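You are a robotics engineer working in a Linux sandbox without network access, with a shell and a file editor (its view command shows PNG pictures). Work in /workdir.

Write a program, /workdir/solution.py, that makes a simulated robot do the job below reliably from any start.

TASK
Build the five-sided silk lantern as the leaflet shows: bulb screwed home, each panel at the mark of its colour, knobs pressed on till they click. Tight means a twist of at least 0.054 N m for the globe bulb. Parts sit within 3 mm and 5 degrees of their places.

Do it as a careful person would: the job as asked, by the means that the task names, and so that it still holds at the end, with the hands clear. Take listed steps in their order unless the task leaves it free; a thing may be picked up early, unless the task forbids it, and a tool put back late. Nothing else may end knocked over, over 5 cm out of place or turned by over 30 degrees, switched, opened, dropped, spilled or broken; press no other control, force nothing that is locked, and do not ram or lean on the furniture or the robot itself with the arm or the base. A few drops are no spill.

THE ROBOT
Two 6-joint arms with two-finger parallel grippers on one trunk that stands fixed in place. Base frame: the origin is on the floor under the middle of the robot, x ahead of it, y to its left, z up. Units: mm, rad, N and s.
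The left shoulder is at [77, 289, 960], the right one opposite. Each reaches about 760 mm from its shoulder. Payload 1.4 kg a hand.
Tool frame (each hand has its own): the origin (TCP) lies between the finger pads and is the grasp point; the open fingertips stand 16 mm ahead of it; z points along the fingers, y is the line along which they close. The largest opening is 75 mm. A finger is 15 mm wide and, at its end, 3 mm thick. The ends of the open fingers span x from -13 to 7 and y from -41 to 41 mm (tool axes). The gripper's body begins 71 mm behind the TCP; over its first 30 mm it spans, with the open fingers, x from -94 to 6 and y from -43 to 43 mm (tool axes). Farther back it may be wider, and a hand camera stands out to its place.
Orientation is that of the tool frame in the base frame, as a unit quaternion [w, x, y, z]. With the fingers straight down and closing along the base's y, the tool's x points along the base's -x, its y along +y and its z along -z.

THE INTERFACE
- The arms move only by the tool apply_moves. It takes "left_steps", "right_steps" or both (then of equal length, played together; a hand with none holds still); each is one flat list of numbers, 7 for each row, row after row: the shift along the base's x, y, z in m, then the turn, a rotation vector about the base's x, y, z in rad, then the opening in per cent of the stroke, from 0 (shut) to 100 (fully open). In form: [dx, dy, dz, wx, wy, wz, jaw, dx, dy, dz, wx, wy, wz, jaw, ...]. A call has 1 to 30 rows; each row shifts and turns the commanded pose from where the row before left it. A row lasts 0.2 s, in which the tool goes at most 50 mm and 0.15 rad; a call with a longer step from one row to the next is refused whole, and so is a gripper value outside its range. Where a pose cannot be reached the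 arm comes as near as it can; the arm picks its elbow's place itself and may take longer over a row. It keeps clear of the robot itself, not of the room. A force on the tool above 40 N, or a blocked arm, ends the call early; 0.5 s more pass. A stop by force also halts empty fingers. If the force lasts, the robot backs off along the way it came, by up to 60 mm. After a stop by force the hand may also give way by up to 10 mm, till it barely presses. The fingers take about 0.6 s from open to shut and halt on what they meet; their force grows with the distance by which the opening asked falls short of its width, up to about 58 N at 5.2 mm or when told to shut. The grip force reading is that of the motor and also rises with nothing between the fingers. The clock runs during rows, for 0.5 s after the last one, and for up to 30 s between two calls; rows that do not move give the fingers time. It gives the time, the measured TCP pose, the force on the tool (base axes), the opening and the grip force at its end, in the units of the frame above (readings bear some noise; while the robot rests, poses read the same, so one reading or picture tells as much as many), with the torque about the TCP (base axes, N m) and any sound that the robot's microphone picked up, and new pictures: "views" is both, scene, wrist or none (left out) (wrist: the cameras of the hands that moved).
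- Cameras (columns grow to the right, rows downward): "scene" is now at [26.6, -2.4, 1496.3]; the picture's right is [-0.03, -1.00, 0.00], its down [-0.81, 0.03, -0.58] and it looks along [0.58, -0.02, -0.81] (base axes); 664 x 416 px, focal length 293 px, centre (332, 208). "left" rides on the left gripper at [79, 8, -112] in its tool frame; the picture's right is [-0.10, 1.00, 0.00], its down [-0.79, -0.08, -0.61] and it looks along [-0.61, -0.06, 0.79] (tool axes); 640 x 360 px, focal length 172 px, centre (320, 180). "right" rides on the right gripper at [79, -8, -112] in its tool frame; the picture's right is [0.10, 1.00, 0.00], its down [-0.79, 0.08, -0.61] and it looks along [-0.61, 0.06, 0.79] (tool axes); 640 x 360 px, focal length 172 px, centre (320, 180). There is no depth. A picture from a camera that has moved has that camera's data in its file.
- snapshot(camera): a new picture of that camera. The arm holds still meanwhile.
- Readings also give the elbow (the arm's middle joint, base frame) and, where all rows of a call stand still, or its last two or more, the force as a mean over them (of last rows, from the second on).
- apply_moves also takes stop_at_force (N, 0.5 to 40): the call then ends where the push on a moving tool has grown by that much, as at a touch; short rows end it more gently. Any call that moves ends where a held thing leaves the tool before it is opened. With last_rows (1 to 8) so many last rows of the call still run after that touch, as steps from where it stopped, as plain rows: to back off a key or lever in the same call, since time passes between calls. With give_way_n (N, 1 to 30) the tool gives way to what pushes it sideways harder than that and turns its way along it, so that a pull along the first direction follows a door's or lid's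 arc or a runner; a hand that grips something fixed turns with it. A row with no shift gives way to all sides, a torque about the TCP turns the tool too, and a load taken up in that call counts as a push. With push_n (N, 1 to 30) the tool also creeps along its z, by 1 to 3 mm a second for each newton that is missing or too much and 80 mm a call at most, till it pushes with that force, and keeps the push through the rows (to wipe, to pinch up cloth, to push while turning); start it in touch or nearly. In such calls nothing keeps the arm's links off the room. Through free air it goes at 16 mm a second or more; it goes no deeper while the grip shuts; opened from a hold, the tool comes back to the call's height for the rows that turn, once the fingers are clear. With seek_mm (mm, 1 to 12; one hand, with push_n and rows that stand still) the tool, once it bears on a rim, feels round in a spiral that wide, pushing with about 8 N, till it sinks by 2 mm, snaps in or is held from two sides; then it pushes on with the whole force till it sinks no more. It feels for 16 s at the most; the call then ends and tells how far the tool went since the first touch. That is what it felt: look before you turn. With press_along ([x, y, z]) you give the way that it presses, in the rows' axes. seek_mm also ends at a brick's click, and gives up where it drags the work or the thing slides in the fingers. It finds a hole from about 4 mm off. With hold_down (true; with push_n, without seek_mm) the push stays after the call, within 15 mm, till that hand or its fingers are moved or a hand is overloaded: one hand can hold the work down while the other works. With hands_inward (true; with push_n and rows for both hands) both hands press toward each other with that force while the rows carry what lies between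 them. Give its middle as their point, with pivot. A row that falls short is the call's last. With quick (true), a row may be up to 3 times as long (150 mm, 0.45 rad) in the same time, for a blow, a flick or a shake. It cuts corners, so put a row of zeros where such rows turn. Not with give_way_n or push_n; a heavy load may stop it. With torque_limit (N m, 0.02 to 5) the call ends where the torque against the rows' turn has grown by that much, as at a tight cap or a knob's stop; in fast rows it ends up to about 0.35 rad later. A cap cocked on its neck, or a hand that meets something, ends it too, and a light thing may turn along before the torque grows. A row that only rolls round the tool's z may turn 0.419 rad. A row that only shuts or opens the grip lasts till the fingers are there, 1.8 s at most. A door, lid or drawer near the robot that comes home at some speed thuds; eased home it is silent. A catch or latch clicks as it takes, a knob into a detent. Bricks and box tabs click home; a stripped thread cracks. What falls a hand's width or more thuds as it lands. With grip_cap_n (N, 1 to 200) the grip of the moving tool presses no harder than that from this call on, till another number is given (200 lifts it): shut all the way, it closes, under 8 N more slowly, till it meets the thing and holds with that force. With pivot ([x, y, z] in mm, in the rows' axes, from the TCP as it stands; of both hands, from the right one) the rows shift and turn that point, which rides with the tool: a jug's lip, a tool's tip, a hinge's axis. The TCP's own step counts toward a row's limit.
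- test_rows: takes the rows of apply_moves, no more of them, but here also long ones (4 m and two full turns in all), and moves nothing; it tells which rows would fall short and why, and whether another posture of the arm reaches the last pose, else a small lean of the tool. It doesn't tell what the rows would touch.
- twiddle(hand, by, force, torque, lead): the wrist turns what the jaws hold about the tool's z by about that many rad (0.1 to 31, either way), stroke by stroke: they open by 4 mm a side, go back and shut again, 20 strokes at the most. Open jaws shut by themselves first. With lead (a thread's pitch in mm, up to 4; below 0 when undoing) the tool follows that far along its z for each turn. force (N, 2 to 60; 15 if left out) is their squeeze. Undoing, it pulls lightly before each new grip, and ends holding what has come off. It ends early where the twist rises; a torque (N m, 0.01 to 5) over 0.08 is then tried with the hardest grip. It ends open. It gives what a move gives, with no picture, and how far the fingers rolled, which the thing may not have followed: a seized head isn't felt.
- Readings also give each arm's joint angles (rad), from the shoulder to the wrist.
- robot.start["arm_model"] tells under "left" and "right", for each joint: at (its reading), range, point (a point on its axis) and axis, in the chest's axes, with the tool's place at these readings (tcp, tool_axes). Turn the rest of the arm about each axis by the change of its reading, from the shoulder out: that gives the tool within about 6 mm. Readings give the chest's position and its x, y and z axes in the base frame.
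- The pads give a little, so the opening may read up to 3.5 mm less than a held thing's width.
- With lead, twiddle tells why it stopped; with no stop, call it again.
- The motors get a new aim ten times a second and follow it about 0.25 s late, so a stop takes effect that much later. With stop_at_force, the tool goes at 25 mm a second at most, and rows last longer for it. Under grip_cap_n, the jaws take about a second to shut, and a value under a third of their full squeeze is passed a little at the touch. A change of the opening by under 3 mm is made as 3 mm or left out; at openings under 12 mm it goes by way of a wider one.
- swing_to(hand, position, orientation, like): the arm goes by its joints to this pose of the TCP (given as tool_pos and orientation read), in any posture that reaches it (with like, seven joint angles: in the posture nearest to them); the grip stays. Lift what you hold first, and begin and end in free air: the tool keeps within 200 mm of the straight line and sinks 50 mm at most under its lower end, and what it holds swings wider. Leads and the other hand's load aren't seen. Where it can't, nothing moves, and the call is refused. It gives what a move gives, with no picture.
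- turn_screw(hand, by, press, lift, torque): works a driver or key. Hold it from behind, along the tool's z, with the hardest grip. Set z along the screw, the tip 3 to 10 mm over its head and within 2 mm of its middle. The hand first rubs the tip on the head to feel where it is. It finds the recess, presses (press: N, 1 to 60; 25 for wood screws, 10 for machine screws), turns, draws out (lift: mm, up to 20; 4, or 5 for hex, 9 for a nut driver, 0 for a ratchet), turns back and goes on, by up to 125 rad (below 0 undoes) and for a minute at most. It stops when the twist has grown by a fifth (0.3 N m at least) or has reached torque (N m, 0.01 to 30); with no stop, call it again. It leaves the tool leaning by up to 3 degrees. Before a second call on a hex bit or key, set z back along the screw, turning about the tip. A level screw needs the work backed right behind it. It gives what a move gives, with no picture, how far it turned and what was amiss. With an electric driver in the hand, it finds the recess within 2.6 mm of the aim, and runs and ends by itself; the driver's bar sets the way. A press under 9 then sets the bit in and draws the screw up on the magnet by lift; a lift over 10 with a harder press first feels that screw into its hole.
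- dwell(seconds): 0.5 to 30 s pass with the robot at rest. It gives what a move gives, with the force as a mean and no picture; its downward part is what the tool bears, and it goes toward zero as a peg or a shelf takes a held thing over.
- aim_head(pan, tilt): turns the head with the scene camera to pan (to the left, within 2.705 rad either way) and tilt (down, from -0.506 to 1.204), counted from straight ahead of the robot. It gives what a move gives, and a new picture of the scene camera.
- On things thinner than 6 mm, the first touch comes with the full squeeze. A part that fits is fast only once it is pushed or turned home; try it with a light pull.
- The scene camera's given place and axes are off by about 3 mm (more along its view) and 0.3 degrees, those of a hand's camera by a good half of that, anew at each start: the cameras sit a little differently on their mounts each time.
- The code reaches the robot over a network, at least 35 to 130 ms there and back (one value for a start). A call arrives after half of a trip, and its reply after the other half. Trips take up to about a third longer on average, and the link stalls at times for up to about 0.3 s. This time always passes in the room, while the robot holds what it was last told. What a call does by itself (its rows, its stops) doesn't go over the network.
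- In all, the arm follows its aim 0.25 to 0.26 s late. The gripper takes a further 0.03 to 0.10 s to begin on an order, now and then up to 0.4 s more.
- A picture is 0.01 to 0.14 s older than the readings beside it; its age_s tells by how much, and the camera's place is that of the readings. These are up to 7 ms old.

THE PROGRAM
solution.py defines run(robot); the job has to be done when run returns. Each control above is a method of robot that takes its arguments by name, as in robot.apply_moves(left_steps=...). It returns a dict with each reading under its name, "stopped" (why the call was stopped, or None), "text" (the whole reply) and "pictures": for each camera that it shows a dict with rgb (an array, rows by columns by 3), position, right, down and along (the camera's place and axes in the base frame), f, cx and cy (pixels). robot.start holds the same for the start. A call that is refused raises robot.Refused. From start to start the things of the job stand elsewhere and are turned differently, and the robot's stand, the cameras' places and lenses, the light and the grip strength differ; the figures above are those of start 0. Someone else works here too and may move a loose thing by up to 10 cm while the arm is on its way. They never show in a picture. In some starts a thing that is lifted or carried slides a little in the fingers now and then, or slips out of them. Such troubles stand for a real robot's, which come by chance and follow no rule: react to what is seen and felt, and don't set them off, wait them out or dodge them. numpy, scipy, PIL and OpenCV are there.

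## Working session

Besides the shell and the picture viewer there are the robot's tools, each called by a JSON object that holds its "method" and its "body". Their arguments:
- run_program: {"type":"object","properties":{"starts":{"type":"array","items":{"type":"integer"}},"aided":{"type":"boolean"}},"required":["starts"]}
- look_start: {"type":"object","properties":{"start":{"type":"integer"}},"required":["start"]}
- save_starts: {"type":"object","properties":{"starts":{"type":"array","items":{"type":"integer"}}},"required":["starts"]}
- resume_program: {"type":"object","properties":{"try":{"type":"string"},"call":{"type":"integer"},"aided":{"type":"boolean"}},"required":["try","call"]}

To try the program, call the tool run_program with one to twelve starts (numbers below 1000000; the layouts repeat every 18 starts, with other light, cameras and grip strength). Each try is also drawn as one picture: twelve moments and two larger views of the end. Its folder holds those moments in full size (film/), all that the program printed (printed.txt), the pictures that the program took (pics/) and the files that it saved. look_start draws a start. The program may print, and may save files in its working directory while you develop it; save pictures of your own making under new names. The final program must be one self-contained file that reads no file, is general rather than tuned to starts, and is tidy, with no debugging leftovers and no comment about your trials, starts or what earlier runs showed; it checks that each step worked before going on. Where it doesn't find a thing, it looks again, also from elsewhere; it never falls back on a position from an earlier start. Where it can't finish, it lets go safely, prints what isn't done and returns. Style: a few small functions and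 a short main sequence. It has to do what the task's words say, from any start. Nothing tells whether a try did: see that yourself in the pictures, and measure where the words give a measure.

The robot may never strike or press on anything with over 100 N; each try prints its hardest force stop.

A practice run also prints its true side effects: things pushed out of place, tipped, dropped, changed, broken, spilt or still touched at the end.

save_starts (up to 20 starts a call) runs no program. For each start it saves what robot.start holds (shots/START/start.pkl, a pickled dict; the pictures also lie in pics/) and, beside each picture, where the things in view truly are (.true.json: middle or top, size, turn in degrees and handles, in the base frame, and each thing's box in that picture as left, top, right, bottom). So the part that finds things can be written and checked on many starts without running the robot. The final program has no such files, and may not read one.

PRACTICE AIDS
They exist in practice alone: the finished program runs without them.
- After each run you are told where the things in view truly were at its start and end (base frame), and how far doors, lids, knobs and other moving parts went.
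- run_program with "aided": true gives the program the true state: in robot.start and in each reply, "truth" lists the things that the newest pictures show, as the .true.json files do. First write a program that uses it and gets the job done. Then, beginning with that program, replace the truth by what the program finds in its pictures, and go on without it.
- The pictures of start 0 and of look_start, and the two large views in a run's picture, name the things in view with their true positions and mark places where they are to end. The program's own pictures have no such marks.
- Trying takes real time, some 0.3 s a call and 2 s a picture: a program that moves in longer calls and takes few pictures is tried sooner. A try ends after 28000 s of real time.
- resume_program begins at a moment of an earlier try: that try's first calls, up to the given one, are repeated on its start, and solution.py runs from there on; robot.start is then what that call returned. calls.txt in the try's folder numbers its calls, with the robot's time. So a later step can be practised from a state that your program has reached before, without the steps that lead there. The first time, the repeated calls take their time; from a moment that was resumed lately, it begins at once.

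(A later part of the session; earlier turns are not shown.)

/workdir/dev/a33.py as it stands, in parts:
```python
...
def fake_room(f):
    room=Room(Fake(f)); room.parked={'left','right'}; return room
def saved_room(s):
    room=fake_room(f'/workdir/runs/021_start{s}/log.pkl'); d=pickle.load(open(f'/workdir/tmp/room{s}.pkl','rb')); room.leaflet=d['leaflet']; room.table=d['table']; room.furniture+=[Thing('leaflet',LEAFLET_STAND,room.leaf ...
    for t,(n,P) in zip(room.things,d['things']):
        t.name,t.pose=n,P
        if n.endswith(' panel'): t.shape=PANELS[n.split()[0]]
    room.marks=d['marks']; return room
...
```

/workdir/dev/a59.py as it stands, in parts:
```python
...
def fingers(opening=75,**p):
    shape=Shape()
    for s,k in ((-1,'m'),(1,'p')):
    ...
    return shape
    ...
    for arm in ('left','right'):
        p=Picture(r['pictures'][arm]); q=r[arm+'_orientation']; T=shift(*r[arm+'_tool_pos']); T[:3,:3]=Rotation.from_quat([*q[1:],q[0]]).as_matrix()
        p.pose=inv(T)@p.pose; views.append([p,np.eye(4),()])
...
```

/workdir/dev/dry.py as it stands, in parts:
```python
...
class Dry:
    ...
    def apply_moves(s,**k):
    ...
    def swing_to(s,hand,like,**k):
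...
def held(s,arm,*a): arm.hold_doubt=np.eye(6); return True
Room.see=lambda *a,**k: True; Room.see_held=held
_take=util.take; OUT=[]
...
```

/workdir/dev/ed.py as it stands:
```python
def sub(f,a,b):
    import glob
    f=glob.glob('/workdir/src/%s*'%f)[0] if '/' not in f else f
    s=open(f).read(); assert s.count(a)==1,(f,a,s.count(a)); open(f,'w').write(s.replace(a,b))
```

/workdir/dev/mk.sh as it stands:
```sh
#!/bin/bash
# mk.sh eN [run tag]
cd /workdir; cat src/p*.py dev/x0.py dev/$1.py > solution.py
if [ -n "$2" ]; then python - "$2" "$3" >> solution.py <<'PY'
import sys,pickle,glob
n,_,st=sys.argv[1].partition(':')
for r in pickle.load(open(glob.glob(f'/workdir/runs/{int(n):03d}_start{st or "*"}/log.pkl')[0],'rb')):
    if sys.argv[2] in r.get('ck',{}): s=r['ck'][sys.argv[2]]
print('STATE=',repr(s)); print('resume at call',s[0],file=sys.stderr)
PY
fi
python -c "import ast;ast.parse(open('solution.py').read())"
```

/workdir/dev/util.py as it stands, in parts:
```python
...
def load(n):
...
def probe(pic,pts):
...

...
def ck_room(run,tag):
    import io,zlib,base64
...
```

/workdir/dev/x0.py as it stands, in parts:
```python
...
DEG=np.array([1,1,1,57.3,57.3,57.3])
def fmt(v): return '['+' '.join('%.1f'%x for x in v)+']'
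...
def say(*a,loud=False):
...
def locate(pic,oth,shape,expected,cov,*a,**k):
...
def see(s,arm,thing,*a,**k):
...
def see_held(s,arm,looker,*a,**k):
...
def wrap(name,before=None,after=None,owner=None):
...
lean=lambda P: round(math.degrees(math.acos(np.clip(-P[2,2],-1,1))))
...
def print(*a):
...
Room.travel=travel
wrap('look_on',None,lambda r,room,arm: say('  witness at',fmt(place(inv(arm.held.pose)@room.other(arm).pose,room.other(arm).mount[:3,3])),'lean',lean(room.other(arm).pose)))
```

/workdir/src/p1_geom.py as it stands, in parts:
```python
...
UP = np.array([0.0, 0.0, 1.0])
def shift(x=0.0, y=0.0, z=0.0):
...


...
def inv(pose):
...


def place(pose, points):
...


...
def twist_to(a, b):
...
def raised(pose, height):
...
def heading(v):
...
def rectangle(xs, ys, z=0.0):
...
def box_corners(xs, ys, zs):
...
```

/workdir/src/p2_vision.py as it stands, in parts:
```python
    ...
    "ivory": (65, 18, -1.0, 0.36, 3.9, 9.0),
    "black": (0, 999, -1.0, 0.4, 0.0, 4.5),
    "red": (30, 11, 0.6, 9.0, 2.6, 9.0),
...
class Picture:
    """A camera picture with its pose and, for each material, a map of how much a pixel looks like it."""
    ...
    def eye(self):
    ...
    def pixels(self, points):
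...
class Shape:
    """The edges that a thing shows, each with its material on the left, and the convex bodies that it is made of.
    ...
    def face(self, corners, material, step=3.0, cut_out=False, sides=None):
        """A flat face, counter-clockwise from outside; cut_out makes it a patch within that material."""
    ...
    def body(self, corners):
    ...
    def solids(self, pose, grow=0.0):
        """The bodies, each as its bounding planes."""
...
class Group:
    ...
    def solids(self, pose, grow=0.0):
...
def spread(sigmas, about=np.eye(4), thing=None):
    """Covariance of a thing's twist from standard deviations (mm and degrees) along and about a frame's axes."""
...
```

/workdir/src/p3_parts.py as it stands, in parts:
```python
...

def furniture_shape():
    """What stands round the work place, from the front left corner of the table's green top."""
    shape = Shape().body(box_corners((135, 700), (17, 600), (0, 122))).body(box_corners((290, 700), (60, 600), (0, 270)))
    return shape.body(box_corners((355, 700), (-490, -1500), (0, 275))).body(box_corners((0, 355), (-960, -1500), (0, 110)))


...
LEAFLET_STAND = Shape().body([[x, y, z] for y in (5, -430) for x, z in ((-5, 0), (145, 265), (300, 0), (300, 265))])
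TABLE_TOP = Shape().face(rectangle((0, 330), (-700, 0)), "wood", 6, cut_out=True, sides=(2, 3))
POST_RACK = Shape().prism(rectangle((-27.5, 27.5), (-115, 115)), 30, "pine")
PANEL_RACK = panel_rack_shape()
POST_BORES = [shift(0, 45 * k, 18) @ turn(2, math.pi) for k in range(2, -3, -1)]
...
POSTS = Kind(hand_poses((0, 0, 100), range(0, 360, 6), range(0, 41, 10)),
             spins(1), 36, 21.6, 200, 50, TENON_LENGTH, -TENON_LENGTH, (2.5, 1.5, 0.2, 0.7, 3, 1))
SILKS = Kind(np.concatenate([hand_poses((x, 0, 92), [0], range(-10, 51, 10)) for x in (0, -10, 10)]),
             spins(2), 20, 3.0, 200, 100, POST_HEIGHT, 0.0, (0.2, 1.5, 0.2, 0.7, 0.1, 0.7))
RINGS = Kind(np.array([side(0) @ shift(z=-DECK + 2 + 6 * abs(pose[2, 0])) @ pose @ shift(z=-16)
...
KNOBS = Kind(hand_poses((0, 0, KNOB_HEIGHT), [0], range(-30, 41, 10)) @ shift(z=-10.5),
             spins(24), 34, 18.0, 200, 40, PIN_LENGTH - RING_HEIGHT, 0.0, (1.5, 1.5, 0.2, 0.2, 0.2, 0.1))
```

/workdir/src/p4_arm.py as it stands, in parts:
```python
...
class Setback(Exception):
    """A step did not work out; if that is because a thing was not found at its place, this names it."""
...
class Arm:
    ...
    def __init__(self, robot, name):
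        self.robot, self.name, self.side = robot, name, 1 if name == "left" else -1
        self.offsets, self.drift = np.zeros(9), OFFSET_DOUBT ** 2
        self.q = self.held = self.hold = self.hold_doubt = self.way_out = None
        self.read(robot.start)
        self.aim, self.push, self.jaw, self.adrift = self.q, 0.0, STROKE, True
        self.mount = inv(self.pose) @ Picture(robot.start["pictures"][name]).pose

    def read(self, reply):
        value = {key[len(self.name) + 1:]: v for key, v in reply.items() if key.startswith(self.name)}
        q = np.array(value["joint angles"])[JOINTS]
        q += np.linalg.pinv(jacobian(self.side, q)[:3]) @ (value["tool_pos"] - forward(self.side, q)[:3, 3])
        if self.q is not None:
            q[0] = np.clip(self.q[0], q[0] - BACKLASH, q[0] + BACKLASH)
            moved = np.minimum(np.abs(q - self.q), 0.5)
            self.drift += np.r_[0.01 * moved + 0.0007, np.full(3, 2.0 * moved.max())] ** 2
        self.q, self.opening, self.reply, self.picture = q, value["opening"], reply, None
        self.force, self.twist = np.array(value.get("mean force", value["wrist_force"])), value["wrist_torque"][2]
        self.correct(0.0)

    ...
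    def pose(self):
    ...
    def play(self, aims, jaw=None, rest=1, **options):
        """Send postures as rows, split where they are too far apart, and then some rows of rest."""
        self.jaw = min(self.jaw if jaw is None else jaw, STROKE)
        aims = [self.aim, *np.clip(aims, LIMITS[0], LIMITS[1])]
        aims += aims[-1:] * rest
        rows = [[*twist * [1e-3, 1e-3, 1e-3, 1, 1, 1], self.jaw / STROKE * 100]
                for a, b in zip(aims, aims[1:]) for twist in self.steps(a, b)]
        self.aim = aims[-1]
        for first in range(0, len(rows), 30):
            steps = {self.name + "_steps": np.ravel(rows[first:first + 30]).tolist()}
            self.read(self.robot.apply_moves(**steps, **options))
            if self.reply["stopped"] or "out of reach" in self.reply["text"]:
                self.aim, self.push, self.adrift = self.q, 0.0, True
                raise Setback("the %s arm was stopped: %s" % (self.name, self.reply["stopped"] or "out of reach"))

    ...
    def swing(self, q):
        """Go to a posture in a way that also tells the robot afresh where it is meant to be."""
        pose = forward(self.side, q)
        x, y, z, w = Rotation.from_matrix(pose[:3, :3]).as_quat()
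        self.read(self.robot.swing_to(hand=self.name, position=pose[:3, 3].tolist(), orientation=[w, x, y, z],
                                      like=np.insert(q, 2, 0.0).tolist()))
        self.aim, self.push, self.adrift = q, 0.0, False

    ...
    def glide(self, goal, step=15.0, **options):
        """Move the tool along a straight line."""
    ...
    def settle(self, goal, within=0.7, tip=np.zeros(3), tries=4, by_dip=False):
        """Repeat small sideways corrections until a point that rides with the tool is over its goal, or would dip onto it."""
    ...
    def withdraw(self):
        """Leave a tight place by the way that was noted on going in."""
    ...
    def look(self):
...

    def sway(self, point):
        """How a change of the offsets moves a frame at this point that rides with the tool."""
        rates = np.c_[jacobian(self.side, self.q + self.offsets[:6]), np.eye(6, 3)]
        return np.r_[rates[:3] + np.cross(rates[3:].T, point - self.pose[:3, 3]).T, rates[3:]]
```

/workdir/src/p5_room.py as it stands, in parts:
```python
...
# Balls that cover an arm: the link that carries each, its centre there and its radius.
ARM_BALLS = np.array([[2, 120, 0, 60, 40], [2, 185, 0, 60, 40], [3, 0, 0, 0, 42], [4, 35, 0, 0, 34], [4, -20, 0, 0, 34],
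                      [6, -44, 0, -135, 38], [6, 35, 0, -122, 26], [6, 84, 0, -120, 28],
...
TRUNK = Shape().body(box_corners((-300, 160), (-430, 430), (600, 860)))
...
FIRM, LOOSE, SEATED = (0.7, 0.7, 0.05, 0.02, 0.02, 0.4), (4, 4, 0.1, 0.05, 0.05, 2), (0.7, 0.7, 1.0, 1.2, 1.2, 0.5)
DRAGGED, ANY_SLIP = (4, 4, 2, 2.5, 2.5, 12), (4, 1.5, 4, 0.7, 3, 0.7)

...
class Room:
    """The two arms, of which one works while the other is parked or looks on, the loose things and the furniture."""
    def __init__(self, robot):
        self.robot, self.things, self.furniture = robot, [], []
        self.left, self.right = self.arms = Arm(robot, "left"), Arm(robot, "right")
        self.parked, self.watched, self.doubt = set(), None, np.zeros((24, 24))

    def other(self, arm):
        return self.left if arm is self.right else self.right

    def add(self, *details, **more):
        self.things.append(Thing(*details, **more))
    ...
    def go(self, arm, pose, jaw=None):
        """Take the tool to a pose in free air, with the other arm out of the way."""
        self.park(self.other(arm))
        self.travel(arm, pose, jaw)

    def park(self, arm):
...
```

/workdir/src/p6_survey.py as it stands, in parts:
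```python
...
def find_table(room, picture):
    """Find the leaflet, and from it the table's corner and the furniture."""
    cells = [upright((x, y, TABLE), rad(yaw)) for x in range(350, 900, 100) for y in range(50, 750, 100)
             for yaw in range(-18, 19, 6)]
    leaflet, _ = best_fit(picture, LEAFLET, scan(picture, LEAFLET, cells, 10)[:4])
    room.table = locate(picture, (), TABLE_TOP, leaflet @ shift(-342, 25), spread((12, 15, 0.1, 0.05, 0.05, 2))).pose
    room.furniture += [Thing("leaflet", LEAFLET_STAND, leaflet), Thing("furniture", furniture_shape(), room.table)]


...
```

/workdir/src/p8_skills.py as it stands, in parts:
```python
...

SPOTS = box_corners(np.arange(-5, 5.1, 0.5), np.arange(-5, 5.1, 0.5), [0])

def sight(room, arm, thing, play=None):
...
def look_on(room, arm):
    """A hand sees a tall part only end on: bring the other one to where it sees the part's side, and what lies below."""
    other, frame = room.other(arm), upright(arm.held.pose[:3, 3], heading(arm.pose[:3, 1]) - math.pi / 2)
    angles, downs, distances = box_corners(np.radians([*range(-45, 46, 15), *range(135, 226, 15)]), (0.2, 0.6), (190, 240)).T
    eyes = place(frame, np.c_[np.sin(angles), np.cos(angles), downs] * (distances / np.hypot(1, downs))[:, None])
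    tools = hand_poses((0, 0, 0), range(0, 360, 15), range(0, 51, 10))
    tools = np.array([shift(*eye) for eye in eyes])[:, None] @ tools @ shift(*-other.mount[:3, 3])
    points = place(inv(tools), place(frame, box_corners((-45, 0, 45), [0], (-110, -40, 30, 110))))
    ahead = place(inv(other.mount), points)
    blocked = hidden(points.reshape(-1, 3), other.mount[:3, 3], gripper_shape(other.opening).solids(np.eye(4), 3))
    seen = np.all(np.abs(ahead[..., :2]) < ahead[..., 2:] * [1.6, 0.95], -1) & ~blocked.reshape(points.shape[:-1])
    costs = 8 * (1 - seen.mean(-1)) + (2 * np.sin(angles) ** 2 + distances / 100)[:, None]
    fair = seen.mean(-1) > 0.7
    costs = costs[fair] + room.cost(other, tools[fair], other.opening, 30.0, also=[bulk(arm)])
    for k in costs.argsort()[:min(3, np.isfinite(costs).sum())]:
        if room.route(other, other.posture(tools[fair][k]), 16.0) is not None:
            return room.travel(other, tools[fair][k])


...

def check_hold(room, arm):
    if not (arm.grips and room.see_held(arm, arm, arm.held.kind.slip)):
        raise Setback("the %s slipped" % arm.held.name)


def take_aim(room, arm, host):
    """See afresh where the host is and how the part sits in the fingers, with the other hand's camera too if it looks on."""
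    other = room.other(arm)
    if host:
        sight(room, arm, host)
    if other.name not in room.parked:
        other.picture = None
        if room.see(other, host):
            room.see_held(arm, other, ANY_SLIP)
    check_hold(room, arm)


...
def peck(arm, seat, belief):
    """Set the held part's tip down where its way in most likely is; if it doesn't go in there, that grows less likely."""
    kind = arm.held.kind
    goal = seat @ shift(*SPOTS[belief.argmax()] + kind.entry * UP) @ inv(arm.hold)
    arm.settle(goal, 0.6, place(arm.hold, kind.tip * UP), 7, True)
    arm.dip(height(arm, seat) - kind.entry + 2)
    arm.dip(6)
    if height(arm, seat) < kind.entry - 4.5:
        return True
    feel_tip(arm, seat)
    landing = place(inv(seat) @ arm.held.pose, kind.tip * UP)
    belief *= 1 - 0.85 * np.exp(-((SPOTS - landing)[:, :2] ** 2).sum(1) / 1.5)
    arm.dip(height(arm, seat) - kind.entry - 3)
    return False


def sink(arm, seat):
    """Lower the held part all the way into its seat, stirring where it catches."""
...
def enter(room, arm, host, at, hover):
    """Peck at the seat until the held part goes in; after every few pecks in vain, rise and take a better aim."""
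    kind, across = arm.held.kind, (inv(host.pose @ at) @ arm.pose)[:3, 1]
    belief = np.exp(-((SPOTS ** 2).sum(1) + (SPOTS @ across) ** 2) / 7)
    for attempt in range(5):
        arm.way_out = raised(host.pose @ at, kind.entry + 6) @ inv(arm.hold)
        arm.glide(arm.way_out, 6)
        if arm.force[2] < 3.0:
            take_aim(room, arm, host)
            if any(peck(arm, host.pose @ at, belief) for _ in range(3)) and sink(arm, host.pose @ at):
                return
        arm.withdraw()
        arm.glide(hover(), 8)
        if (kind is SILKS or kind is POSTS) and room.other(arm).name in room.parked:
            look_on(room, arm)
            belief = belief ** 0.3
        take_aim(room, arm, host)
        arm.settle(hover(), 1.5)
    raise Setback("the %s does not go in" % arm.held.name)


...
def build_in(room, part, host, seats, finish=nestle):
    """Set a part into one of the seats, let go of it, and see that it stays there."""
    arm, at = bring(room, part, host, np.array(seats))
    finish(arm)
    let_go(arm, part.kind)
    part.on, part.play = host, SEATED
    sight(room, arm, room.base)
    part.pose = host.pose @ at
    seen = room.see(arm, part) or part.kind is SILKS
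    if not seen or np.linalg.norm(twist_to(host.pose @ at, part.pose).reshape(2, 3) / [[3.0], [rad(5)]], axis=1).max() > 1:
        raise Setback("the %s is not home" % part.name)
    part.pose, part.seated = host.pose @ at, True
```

View /workdir/tmp/a.png

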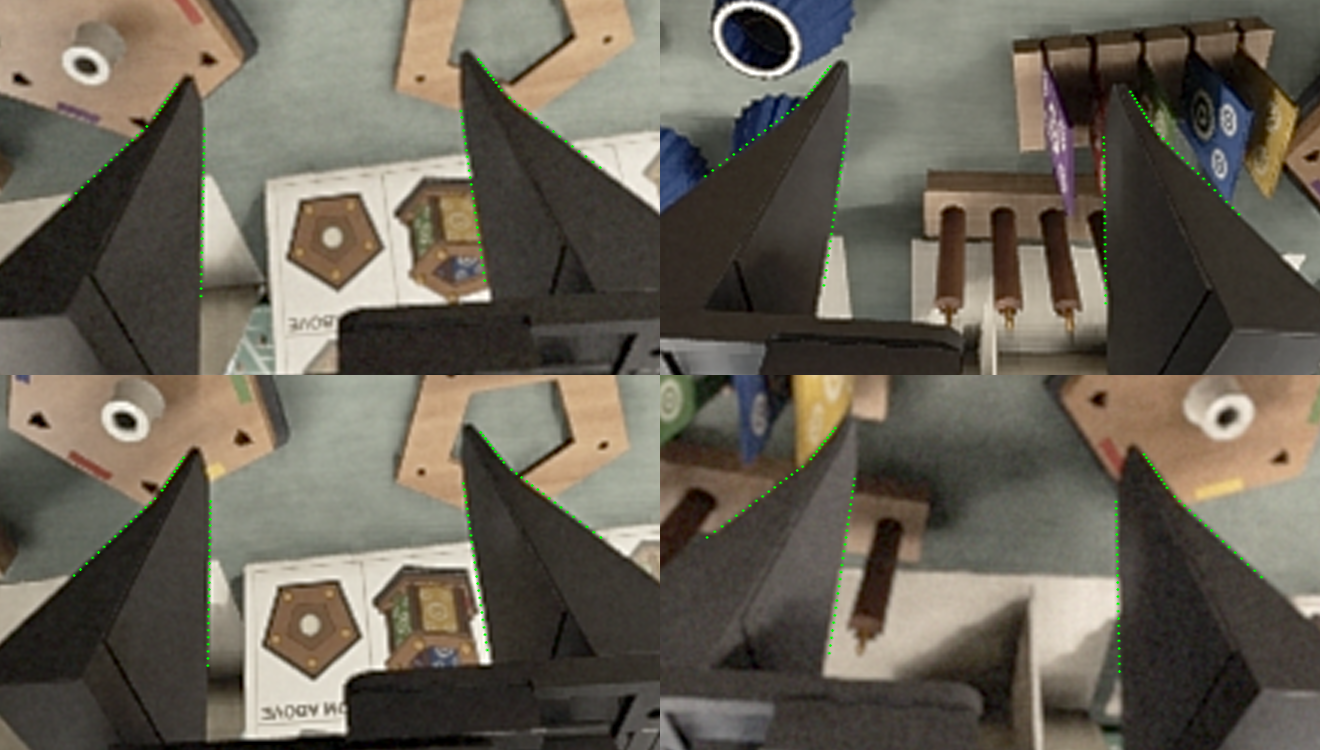

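```bash
cd /workdir/dev; cat > t.py <<'E'
from a33 import *
import a59
for s,arm in ((4,'left'),(9,'right'),(11,'left'),(11,'right'),(6,'right'),(7,'left'),(9,'left'),(2,'left')):
    r=load('21:%d'%s)[0]; p=Picture(r['pictures'][arm]); q=r[arm+'_orientation']; T=shift(*r[arm+'_tool_pos']); T[:3,:3]=Rotation.from_quat([*q[1:],q[0]]).as_matrix()
    print(s,arm,probe(p,place(T,np.array([[-10,38,0],[-10,-38,0],[6,45,-20],[6,-45,-20.]]))).round(2).tolist())
for s in (0,2,4,5,7,9,10,11,14,16,17):
    room=saved_room(s); p=Picture(room.robot.r['pictures']['scene']); T=room.table; g=p.rgb.mean(2)
    def edge(A,B,ax,z=1):
        pts=place(T,box_corners(A,B,[z])); v=cv2.remap(g,p.pixels(pts).astype(np.float32)[None],None,cv2.INTER_LINEAR).reshape(len(A),len(B)); v=np.median(v,1-ax); return (A,B)[ax][np.gradient(v).argmax()]
    print(s,edge(np.arange(280,360.),np.linspace(-510,-600,20),0),edge(np.linspace(335,400,20),np.arange(-478,-530.,-1),1),probe(p,place(T,np.array([[340,-530,1],[340,-570,1.],[305,-530,0]]))).round(2).tolist())
E
python t.py
```

```text
4 left [[65.94000244140625, 0.5799999833106995, 3.2200000286102295], [65.58999633789062, 0.28999999165534973, 3.8499999046325684], [62.08000183105469, 0.6399999856948853, 3.2799999713897705], [57.209999084472656, 0.3799999952316284, 3.259999990463257]]
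9 right [[81.22000122070312, 0.5299999713897705, 4.0], [56.70000076293945, 0.3499999940395355, 3.8399999141693115], [51.90999984741211, 0.41999998688697815, 2.890000104904175], [67.9800033569336, 0.6700000166893005, 3.009999990463257]]
11 left [[63.97999954223633, 0.8899999856948853, 3.319999933242798], [63.099998474121094, 0.3100000023841858, 3.7200000286102295], [65.62999725341797, 0.44999998807907104, 3.200000047683716], [56.4900016784668, 0.7099999785423279, 3.240000009536743]]
11 right [[64.37999725341797, 0.3499999940395355, 3.0299999713897705], [65.36000061035156, 0.30000001192092896, 4.139999866485596], [57.40999984741211, 0.6800000071525574, 3.2100000381469727], [68.72000122070312, 0.3799999952316284, 3.2300000190734863]]
6 right [[83.61000061035156, 0.15000000596046448, 4.320000171661377], [57.040000915527344, 0.17000000178813934, 4.230000019073486], [61.630001068115234, 0.25999999046325684, 3.4000000953674316], [56.209999084472656, 0.25, 3.619999885559082]]
7 left [[71.69000244140625, 0.2800000011920929, 3.4000000953674316], [58.29999923706055, 0.1599999964237213, 3.8299999237060547], [56.63999938964844, 0.28999999165534973, 3.3499999046325684], [49.790000915527344, 0.41999998688697815, 3.0]]
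9 left [[79.66000366210938, 0.23000000417232513, 4.21999979019165], [62.349998474121094, 0.28999999165534973, 3.9700000286102295], [59.04999923706055, 0.3400000035762787, 3.5399999618530273], [62.459999084472656, 0.3400000035762787, 3.450000047683716]]
2 left [[83.0199966430664, 0.1599999964237213, 3.809999942779541], [57.58000183105469, 0.3700000047683716, 3.869999885559082], [53.709999084472656, 0.20999999344348907, 3.4100000858306885], [57.25, 0.18000000715255737, 3.1600000858306885]]
0 326.0 -501.0 [[74.8499984741211, 0.11999999731779099, 5.260000228881836], [75.4000015258789, 0.15000000596046448, 5.159999847412109], [114.68000030517578, 0.10999999940395355, 4.570000171661377]]
2 326.0 -501.0 [[68.66999816894531, 0.09000000357627869, 5.289999961853027], [69.41999816894531, 0.10999999940395355, 5.199999809265137], [150.0, 0.07999999821186066, 4.570000171661377]]
4 325.0 -501.0 [[73.44000244140625, 0.12999999523162842, 5.269999980926514], [72.93000030517578, 0.17000000178813934, 5.139999866485596], [111.7300033569336, 0.11999999731779099, 4.550000190734863]]
5 331.0 -508.0 [[81.1500015258789, 0.07999999821186066, 5.119999885559082], [76.80999755859375, 0.07999999821186066, 5.03000020980835], [161.3000030517578, 0.09000000357627869, 4.440000057220459]]
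7 325.0 -500.0 [[68.5199966430664, 0.11999999731779099, 5.179999828338623], [69.19999694824219, 0.15000000596046448, 5.050000190734863], [113.8499984741211, 0.10000000149011612, 4.400000095367432]]
9 326.0 -502.0 [[70.08999633789062, 0.11999999731779099, 5.28000020980835], [70.86000061035156, 0.15000000596046448, 5.230000019073486], [96.95999908447266, 0.12999999523162842, 4.559999942779541]]
10 330.0 -502.0 [[69.55000305175781, 0.11999999731779099, 5.25], [68.62999725341797, 0.15000000596046448, 5.199999809265137], [107.55999755859375, 0.10000000149011612, 4.420000076293945]]
11 328.0 -503.0 [[67.1500015258789, 0.20000000298023224, 5.269999980926514], [68.02999877929688, 0.23000000417232513, 5.179999828338623], [87.80000305175781, 0.18000000715255737, 4.510000228881836]]
14 330.0 -504.0 [[67.62999725341797, 0.1599999964237213, 5.21999979019165], [66.0, 0.18000000715255737, 5.130000114440918], [75.2300033569336, 0.20000000298023224, 4.429999828338623]]
16 329.0 -502.0 [[74.5199966430664, 0.05999999865889549, 5.289999961853027], [73.97000122070312, 0.10000000149011612, 5.210000038146973], [141.24000549316406, 0.07000000029802322, 4.619999885559082]]
17 327.0 -503.0 [[67.58999633789062, 0.1599999964237213, 5.21999979019165], [69.12000274658203, 0.1899999976158142, 5.110000133514404], [91.5199966430664, 0.11999999731779099, 4.570000171661377]]
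```

```bash
cd /workdir/dev
cat > t.py <<'E'
from ed import sub
sub('p2','"black": (0, 999, -1.0, 0.4, 0.0, 4.5)','"black": (0, 999, -1.0, 1.2, 0.0, 4.45)')
sub('p3','''def furniture_shape():''','''def finger_edges():
    """The outline of the open fingers as the hand's camera sees them."""
    edge = np.array([[-37.5, 37.5, -30], [-8.55, 37.5, 12], [6, 41.35, 13], [6, 43.95, -6], [6, 55.9, -36]])
    return Shape().face(edge[::-1], "black", 2, sides=(0, 1, 3)).face(edge * [1, -1, 1], "black", 2, sides=(0, 2, 3))


def furniture_shape():''')
sub('p3','box_corners((355, 700), (-490, -1500), (0, 275))).body(box_corners((0, 355)','box_corners((360, 700), (-495, -1500), (0, 270))).body(box_corners((0, 360)')
sub('p3','''TABLE_TOP = Shape().face(rectangle((0, 330), (-700, 0)), "wood", 6, cut_out=True, sides=(2, 3))
''','''TABLE_TOP = Shape().face(rectangle((0, 330), (-700, 0)), "wood", 6, cut_out=True, sides=(2, 3))
TABLE_TOP.face(rectangle((327, 400), (-640, -502)), "white", 2, sides=(2, 3))
''')
sub('p6','locate(picture, (), TABLE_TOP,','locate(picture, TRUNK.solids(np.eye(4), 5), TABLE_TOP,')
sub('p5','[4, 35, 0, 0, 34]','[4, 48, 0, 0, 38]')
sub('p4','''    def sway(self, point):''','''    def calibrate(self):
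        """Learn just how the camera sits on the hand, from where it sees the open fingers."""
        picture = self.look()
        fit = locate(picture, (), finger_edges(), self.pose, spread((1.5, 1.5, 1.5, 0.12, 0.12, 0.12), picture.pose, self.pose), 0.7)
        if fit.share > 0.35:
            self.mount = inv(fit.pose) @ picture.pose

    def sway(self, point):''')
sub('p9','''        sight(room, arm, room.base)
        votes +=''','''        arm.calibrate()
        sight(room, arm, room.base)
        votes +=''')
# both arms are read
sub('p4','''    def read(self, reply):
        value =''','''    def call(self, control, **arguments):
        """Use a control and read both arms afresh, as even the one that rests creeps."""
        reply = getattr(self.robot, control)(**arguments)
        self.read(reply)
        self.other.read(reply)
        return reply

    def read(self, reply):
        value =''')
sub('p4','''            self.read(self.robot.apply_moves(**steps, **options))
''','''            self.call("apply_moves", **steps, **options)
''')
sub('p4','''        self.read(self.robot.swing_to(hand=self.name, position=pose[:3, 3].tolist(), orientation=[w, x, y, z],
                                      like=np.insert(q, 2, 0.0).tolist()))''','''        self.call("swing_to", hand=self.name, position=pose[:3, 3].tolist(), orientation=[w, x, y, z],
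                  like=np.insert(q, 2, 0.0).tolist())''')
sub('p4','self.q = self.held = self.hold =','self.other = self.q = self.held = self.hold =')
sub('p4','0.01 * moved + 0.0007,','0.01 * moved + 0.0007 * (moved.max() > 0.002),')
sub('p5','''        self.parked, self.watched,''','''        self.left.other, self.right.other = self.right, self.left
        self.parked, self.watched,''')
sub('p5','''    def other(self, arm):
        return self.left if arm is self.right else self.right

''','')
sub('p5','self.park(self.other(arm))','self.park(arm.other)')
sub('p8','other, frame = room.other(arm), upright','other, frame = arm.other, upright')
sub('p8','''def check_hold(room, arm):
    if not (arm.grips and room.see_held(arm, arm, arm.held.kind.slip)):
''','''def check_hold(room, arm):
    """See how the part sits in the fingers; a panel shows too little of itself for that."""
    if not (arm.grips and (arm.held.kind is SILKS or room.see_held(arm, arm, arm.held.kind.slip))):
''')
sub('p8','''    other = room.other(arm)
    if host:
        sight(room, arm, host)
    if other.name not in room.parked:
        other.picture = None
        if room.see(other, host):
            room.see_held(arm, other, ANY_SLIP)
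''','''    arm.hold_doubt = spread(ANY_SLIP, arm.pose, arm.held.pose)
    if host:
        sight(room, arm, host)
    if arm.other.name not in room.parked and room.see(arm.other, host):
        room.see_held(arm, arm.other, ANY_SLIP)
''')
sub('p5','(4, 1.5, 4, 0.7, 3, 0.7)','(4, 0.4, 4, 0.2, 3, 0.3)')
sub('p3','(2.5, 1.5, 0.2, 0.7, 3, 1))','(2.5, 0.6, 0.2, 0.3, 3, 1))')
sub('p3','0.0, (0.2, 1.5, 0.2, 0.7, 0.1, 0.7))','0.0, None)')
sub('p3','(1.5, 1.5, 0.2, 0.2, 0.2, 0.1))','(1.5, 0.6, 0.2, 0.2, 0.2, 0.1))')
sub('p8','''    kind = arm.held.kind
    goal = seat @ shift(*SPOTS[belief.argmax()] + kind.entry * UP) @ inv(arm.hold)
    arm.settle(goal, 0.6,''','''    kind, spot = arm.held.kind, SPOTS[belief.argmax()]
    arm.settle(seat @ shift(*spot + kind.entry * UP) @ inv(arm.hold), 0.6,''')
sub('p8','''    landing = place(inv(seat) @ arm.held.pose, kind.tip * UP)
    belief *= 1 - 0.85 * np.exp(-((SPOTS - landing)[:, :2] ** 2).sum(1) / 1.5)
''','''    trail = np.linspace(spot, place(inv(seat) @ arm.held.pose, kind.tip * UP), 8)
    belief *= 1 - 0.85 * np.exp(-((SPOTS - trail[:, None])[..., :2] ** 2).sum(2).min(0) / 1.5)
''')
a=open('../src/p8_skills.py').read(); i=a.index('    for attempt in range(5):\n        arm.way_out = raised(host'); j=a.index('    raise Setback("the %s does not go in"')
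a=a[:i]+'''    for attempt in range(PECKS):
        arm.way_out = raised(host.pose @ at, kind.entry + 6) @ inv(arm.hold)
        arm.glide(arm.way_out, 6)
        blocked = arm.force[2] > 3.0
        if not blocked:
            take_aim(room, arm, host)
            if peck(arm, host.pose @ at, belief) and sink(arm, host.pose @ at):
                return
        if blocked or attempt % 3 == 1:
            arm.withdraw()
            arm.glide(hover(), 8)
            if (kind is SILKS or kind is POSTS) and arm.other.name in room.parked:
                look_on(room, arm)
                belief = belief ** 0.3
            take_aim(room, arm, host)
            arm.settle(hover(), 1.5)
'''+a[j:]
a=a.replace('SPOTS = box_corners(np.arange(-5, 5.1, 0.5), np.arange(-5, 5.1, 0.5), [0])','PECKS, SPOTS = 10, box_corners(np.arange(-5, 5.1, 0.5), np.arange(-5, 5.1, 0.5), [0])')
open('../src/p8_skills.py','w').write(a)
sub('/workdir/dev/x0.py','place(inv(arm.held.pose)@room.other(arm).pose,room.other(arm).mount[:3,3])),\'lean\',lean(room.other(arm).pose)','place(inv(arm.held.pose)@arm.other.pose,arm.other.mount[:3,3])),\'lean\',lean(arm.other.pose)')
open('x0.py','a').write('''wrap('calibrate',None,lambda r,arm: say('  calibrate',arm.name,CUR['fit'][0].count,'%.2f'%CUR['fit'][0].share,fmt(twist_to(np.eye(4),inv(arm.pose)@CUR['fit'][0].pose)*DEG)),Arm)
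''')
sub('/workdir/dev/dry.py','Room.see=lambda','Arm.calibrate=lambda s: None; Room.see=lambda')
E
python t.py; grep -n "room.other\|\.other(" ../src/*.py; cat > t.py <<'E'
from a33 import *
out=[]
for s in range(18):
    room=fake_room(f'/workdir/runs/021_start{s}/log.pkl'); d=pickle.load(open(f'/workdir/tmp/room{s}.pkl','rb'))
    for a in room.arms:
        a.picture=Picture(room.robot.start['pictures'][a.name]); m=a.mount.copy(); a.calibrate(); out.append('%s'%(m-a.mount)[:3,3].round(1))
    find_table(room,Picture(room.robot.r['pictures']['scene'])); print(s,(room.table-d['table'])[:2,3],round(math.degrees(heading(room.table[:3,0])),1),*out[-2:]); d['table']=room.table; pickle.dump(d,open(f'/workdir/tmp/room{s}.pkl','wb'))
E
python t.py
```

```text
0 [-0.43  0.27] 0.3 [-0.3  0.6  1.6] [-2.5  1.3  2. ]
1 [18.68  0.37] -0.5 [ 0.5  0.5 -1. ] [-1.9  0.3  0.4]
2 [-0.22  0.15] -0.2 [ 1.4  0.2 -1.7] [ 0.2  0.3 -0.6]
3 [-8.22 -0.26] 0.2 [-0.3 -0.3 -1.6] [-3.  -2.6 -1.3]
4 [-0.12  0.19] 0.1 [-1.1 -0.6 -0.7] [0.9 0.1 1.4]
5 [-0.06 -0.12] -0.1 [ 3.4 -2.1 -2.2] [-0.1  1.5 -1.7]
6 [-0.54 -0.42] 0.4 [0.4 0.6 0.9] [ 3.7  0.5 -2.7]
7 [-0.12  0.46] -0.1 [-0.7  0.4 -1.1] [ 0.2 -1.2 -0.9]
8 [-1.48 -0.05] -0.1 [ 0.8  0.6 -1.4] [ 1.1  0.1 -2.1]
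9 [ 0.   -0.13] 0.4 [ 1.8  0.9 -0.6] [-0.5  2.7  2. ]
10 [ 0.03 -0.13] -0.1 [-1.2 -2.6 -1.6] [2.2 0.9 0.3]
11 [-0.39 -0.34] 0.2 [-1.4  0.8 -1.6] [-1.  -0.4 -0.4]
12 [-7.68  0.17] -0.3 [ 0.9 -2.7 -1.1] [-1.5  0.  -1. ]
13 [5.9  0.22] -0.1 [-0.6  1.4 -1.8] [-0.6 -0.1 -2.2]
14 [ 0.26 -1.2 ] 0.1 [ 1.   1.5 -2.8] [-0.1  1.6  2.4]
15 [3.71 0.77] -0.3 [-1.9 -0.5  0.8] [1.  2.4 0.3]
16 [-1.66 -0.42] 0.3 [ 1.1  0.6 -2.9] [-0.7  0.9 -0.3]
17 [-0.08 -0.23] -0.2 [-0.   0.  -2.9] [-1.9 -0.5 -0.8]
```

```bash
cd /workdir/dev; cat > t.py <<'E'
from ed import sub
sub('p3','[[-37.5, 37.5, -30], [-8.55, 37.5, 12], [6, 41.35, 13], [6, 43.95, -6], [6, 55.9, -36]]','[[-37.5, 37.5, -30.6], [-8.55, 37.5, 11.4], [6, 41.35, 12.4], [6, 43.95, -6.6], [6, 55.9, -36.6]]')
E
python t.py; ./mk.sh e17; export OMP_NUM_THREADS=1; (python dry.py 0 1 2 3 4 5 6 7 8 > ../tmp/d1.txt 2>&1 &); python dry.py 9 10 11 12 13 14 15 16 17 > ../tmp/d2.txt 2>&1; sleep 20; cat ../tmp/d1.txt ../tmp/d2.txt
```

```text
0 bu:l0.8(33>50) po:r0.9(30>30) po:r1.0(40>40) po:r0.8(30>30) po:r0.7(30>30) po:r0.5(30>30) po:r0.4(30>30) ye:r1.1(10>10) bl:r1.1(40>40) gr:r0.4(20>20) re:r0.4(20>20) pu:r0.5(30>30) ri:l0.4(30>30) kn:r0.8(10>10) kn:l0.9(20>20) kn:l0.9(20>20) kn:r0.8(10>10) kn:l1.6(40>40) calls 369 27s
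1 bu:l0.7(24>50) po:r0.3(0>0) po:r0.2(10>10) po:r0.2(10>10) po:r0.1(10>10) po:r0.1(10>10) ye:r0.4(20>20) bl:r0.4(10>10) gr:r0.6(30>30) re:r0.3(10>10) pu:r0.3(10>10) ri:r0.2(0>0) kn:r0.8(10>10) kn:l0.7(10>10) kn:r0.9(10>10) kn:r1.3(20>20) !!no grasp takes the knob to its place ['set_knob', 'build_in', 'bring', 'next_move'] calls 337 18s
2 bu:l0.9(51>20) po:r0.3(0>0) po:r0.3(20>20) po:r0.4(20>20) po:r0.3(20>20) po:r0.2(20>20) ye:r0.4(20>20) bl:r0.3(10>10) gr:r0.3(10>10) re:r0.5(20>20) pu:r0.4(10>10) ri:r0.2(10>10) kn:r0.5(0>0) kn:l0.9(20>20) kn:r0.5(0>0) kn:r0.5(0>0) kn:l1.8(40>40) calls 357 26s
3 bu:l0.7(30>40) po:r0.1(0>0) po:r0.2(10>10) po:r0.2(10>10) po:r0.2(10>10) po:r0.2(10>10) ye:r0.4(10>10) bl:r0.5(20>20) gr:r0.3(10>10) re:r0.3(10>10) pu:r0.4(10>10) ri:r0.2(10>10) kn:l0.7(10>10) kn:r0.7(0>0) kn:r0.5(0>0) kn:r1.2(20>20) kn:l2.0(30>30) calls 355 26s
4 bu:l2.2(42>70) po:r0.5(20>20) po:r0.6(30>30) po:r0.5(20>20) po:r0.5(30>30) po:r0.4(20>20) po:r0.3(20>20) ye:r1.3(20>20) bl:r1.5(50>50) gr:r0.4(20>20) re:r0.4(20>20) pu:r0.6(30>30) ri:l0.2(10>10) kn:l0.7(10>10) kn:l0.6(10>10) kn:l0.9(20>20) kn:r0.9(20>20) kn:l1.9(40>40) !!no way for the left arm ['set_knob', 'build_in', 'bring', 'put', 'go', 'travel'] calls 359 39s
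5 !!no grasp takes the bulb to its place ['set_bulb', 'build_in', 'bring', 'next_move'] calls 16 4s
6 bu:l0.6(21>50) po:r0.1(0>0) po:r0.2(10>10) po:r0.2(10>10) po:r0.2(10>10) po:r0.1(10>10) ye:r0.5(20>20) bl:r0.4(10>10) gr:r0.4(20>20) re:r0.3(10>10) pu:r0.3(10>10) ri:r0.2(10>10) kn:l0.7(10>10) kn:l1.2(20>20) kn:r1.2(20>20) kn:r0.5(0>0) kn:r1.2(20>20) calls 353 25s
7 bu:l0.6(30>40) po:r1.1(20>20) po:r0.4(20>20) po:r0.3(20>20) po:r0.3(20>20) po:r0.2(20>20) ye:r0.4(20>20) bl:r0.3(10>10) gr:r0.3(10>10) re:r0.6(30>30) pu:r0.5(10>10) ri:l0.3(20>20) kn:r0.5(0>0) kn:l0.7(10>10) kn:l1.2(30>30) kn:r0.9(20>20) kn:r1.2(30>30) calls 359 21s
8 bu:r1.7(28>70) po:r0.3(10>10) po:r0.2(10>10) po:r0.2(10>10) po:r0.1(10>10) po:r0.1(0>0) ye:r0.6(10>10) bl:r0.8(30>30) gr:r0.3(10>10) re:r0.3(10>10) pu:r0.4(20>20) ri:r0.2(10>10) kn:r0.5(0>0) kn:r0.8(10>10) kn:l0.8(10>10) kn:r0.7(0>0) kn:r2.5(20>20) calls 355 31s
9 bu:l0.8(33>50) po:r0.6(20>20) po:r0.4(20>20) po:r0.5(30>30) po:r0.3(20>20) po:r0.3(20>20) po:r0.2(20>20) ye:r0.8(30>30) bl:r0.6(10>10) gr:r0.4(20>20) re:r0.3(10>10) pu:r0.3(10>10) ri:l0.3(20>20) kn:l0.7(10>10) kn:r0.5(0>0) kn:r0.8(10>10) kn:l1.1(20>20) kn:l1.6(40>40) calls 369 30s
10 bu:l0.7(40>30) po:r0.3(20>20) po:r0.2(0>0) po:r0.2(10>10) po:r0.2(10>10) po:r0.1(10>10) ye:r0.3(10>10) bl:r0.6(30>30) gr:r0.5(10>10) re:r0.4(20>20) pu:r0.3(10>10) ri:l0.2(10>10) kn:l0.5(0>0) kn:l0.6(10>10) kn:r0.5(0>0) kn:r0.7(0>0) kn:l0.7(10>10) calls 357 30s
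11 bu:l0.6(30>40) po:r2.4(0>0) po:r0.3(20>20) po:r0.4(20>20) po:r0.3(20>20) po:r0.2(20>20) ye:r0.5(10>10) bl:r0.6(30>30) gr:r0.3(10>10) re:r0.3(10>10) pu:r0.4(20>20) ri:l0.4(30>30) kn:l0.9(20>20) kn:r0.5(0>0) kn:r0.7(0>0) kn:r0.6(0>0) kn:l1.7(40>40) calls 356 31s
12 bu:l0.9(17>60) po:r0.4(20>20) po:r0.2(10>10) po:r0.3(10>10) po:r0.1(0>0) po:r0.2(0>0) ye:r0.4(10>10) pu:r1.1(30>30) gr:r0.5(20>20) re:r0.8(20>20) bl:r0.3(10>10) ri:l0.1(0>0) kn:l0.5(0>0) kn:l1.2(20>20) kn:l0.6(0>0) kn:l1.9(30>30) kn:l1.2(20>20) calls 356 26s
13 bu:l1.0(39>40) po:r0.1(0>0) po:r0.2(10>10) po:r0.1(0>0) po:r0.2(0>0) po:r0.1(10>10) ye:r0.4(10>10) bl:r0.3(10>10) gr:r0.3(10>10) re:r0.5(20>20) pu:r0.4(10>10) ri:r0.2(0>0) kn:r0.5(0>0) kn:l1.3(20>20) kn:r1.2(20>20) kn:r0.7(0>0) kn:r1.7(40>40) calls 352 34s
14 bu:l0.8(17>60) po:r0.2(0>0) po:r0.3(10>10) po:r0.2(10>10) po:r0.3(20>20) po:r0.2(20>20) ye:r0.3(10>10) bl:r0.5(30>30) gr:r0.4(10>10) re:r0.4(20>20) pu:r0.3(10>10) ri:l0.3(20>20) kn:l0.7(10>10) kn:r0.5(0>0) kn:r0.5(0>0) kn:l0.9(20>20) !!no grasp takes the knob to its place ['set_knob', 'build_in', 'bring', 'next_move'] calls 344 31s
15 bu:l0.8(11>60) po:r0.1(0>0) po:r0.2(10>10) po:r0.2(10>10) po:r0.2(0>0) po:r0.1(0>0) ye:r0.4(20>20) bl:r0.4(10>10) gr:r0.5(20>20) re:r0.3(10>10) pu:r0.3(10>10) ri:l0.2(10>10) kn:l0.6(10>10) kn:l1.0(10>10) kn:l0.9(20>20) kn:l0.9(20>20) kn:r1.3(20>20) calls 355 26s
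16 bu:l0.6(30>40) po:r0.5(20>20) po:r0.4(20>20) po:r0.4(20>20) po:r0.4(20>20) po:r0.4(20>20) po:r0.2(20>20) ye:r0.6(10>10) bl:r0.8(30>30) gr:r0.3(10>10) re:r0.3(10>10) pu:r0.4(20>20) ri:l0.3(20>20) kn:l0.8(10>10) kn:l0.9(20>20) kn:l1.2(30>30) kn:r0.5(0>0) kn:r0.8(10>10) calls 367 24s
17 !!no grasp takes the bulb to its place ['set_bulb', 'build_in', 'bring', 'next_move'] calls 18 1s
```

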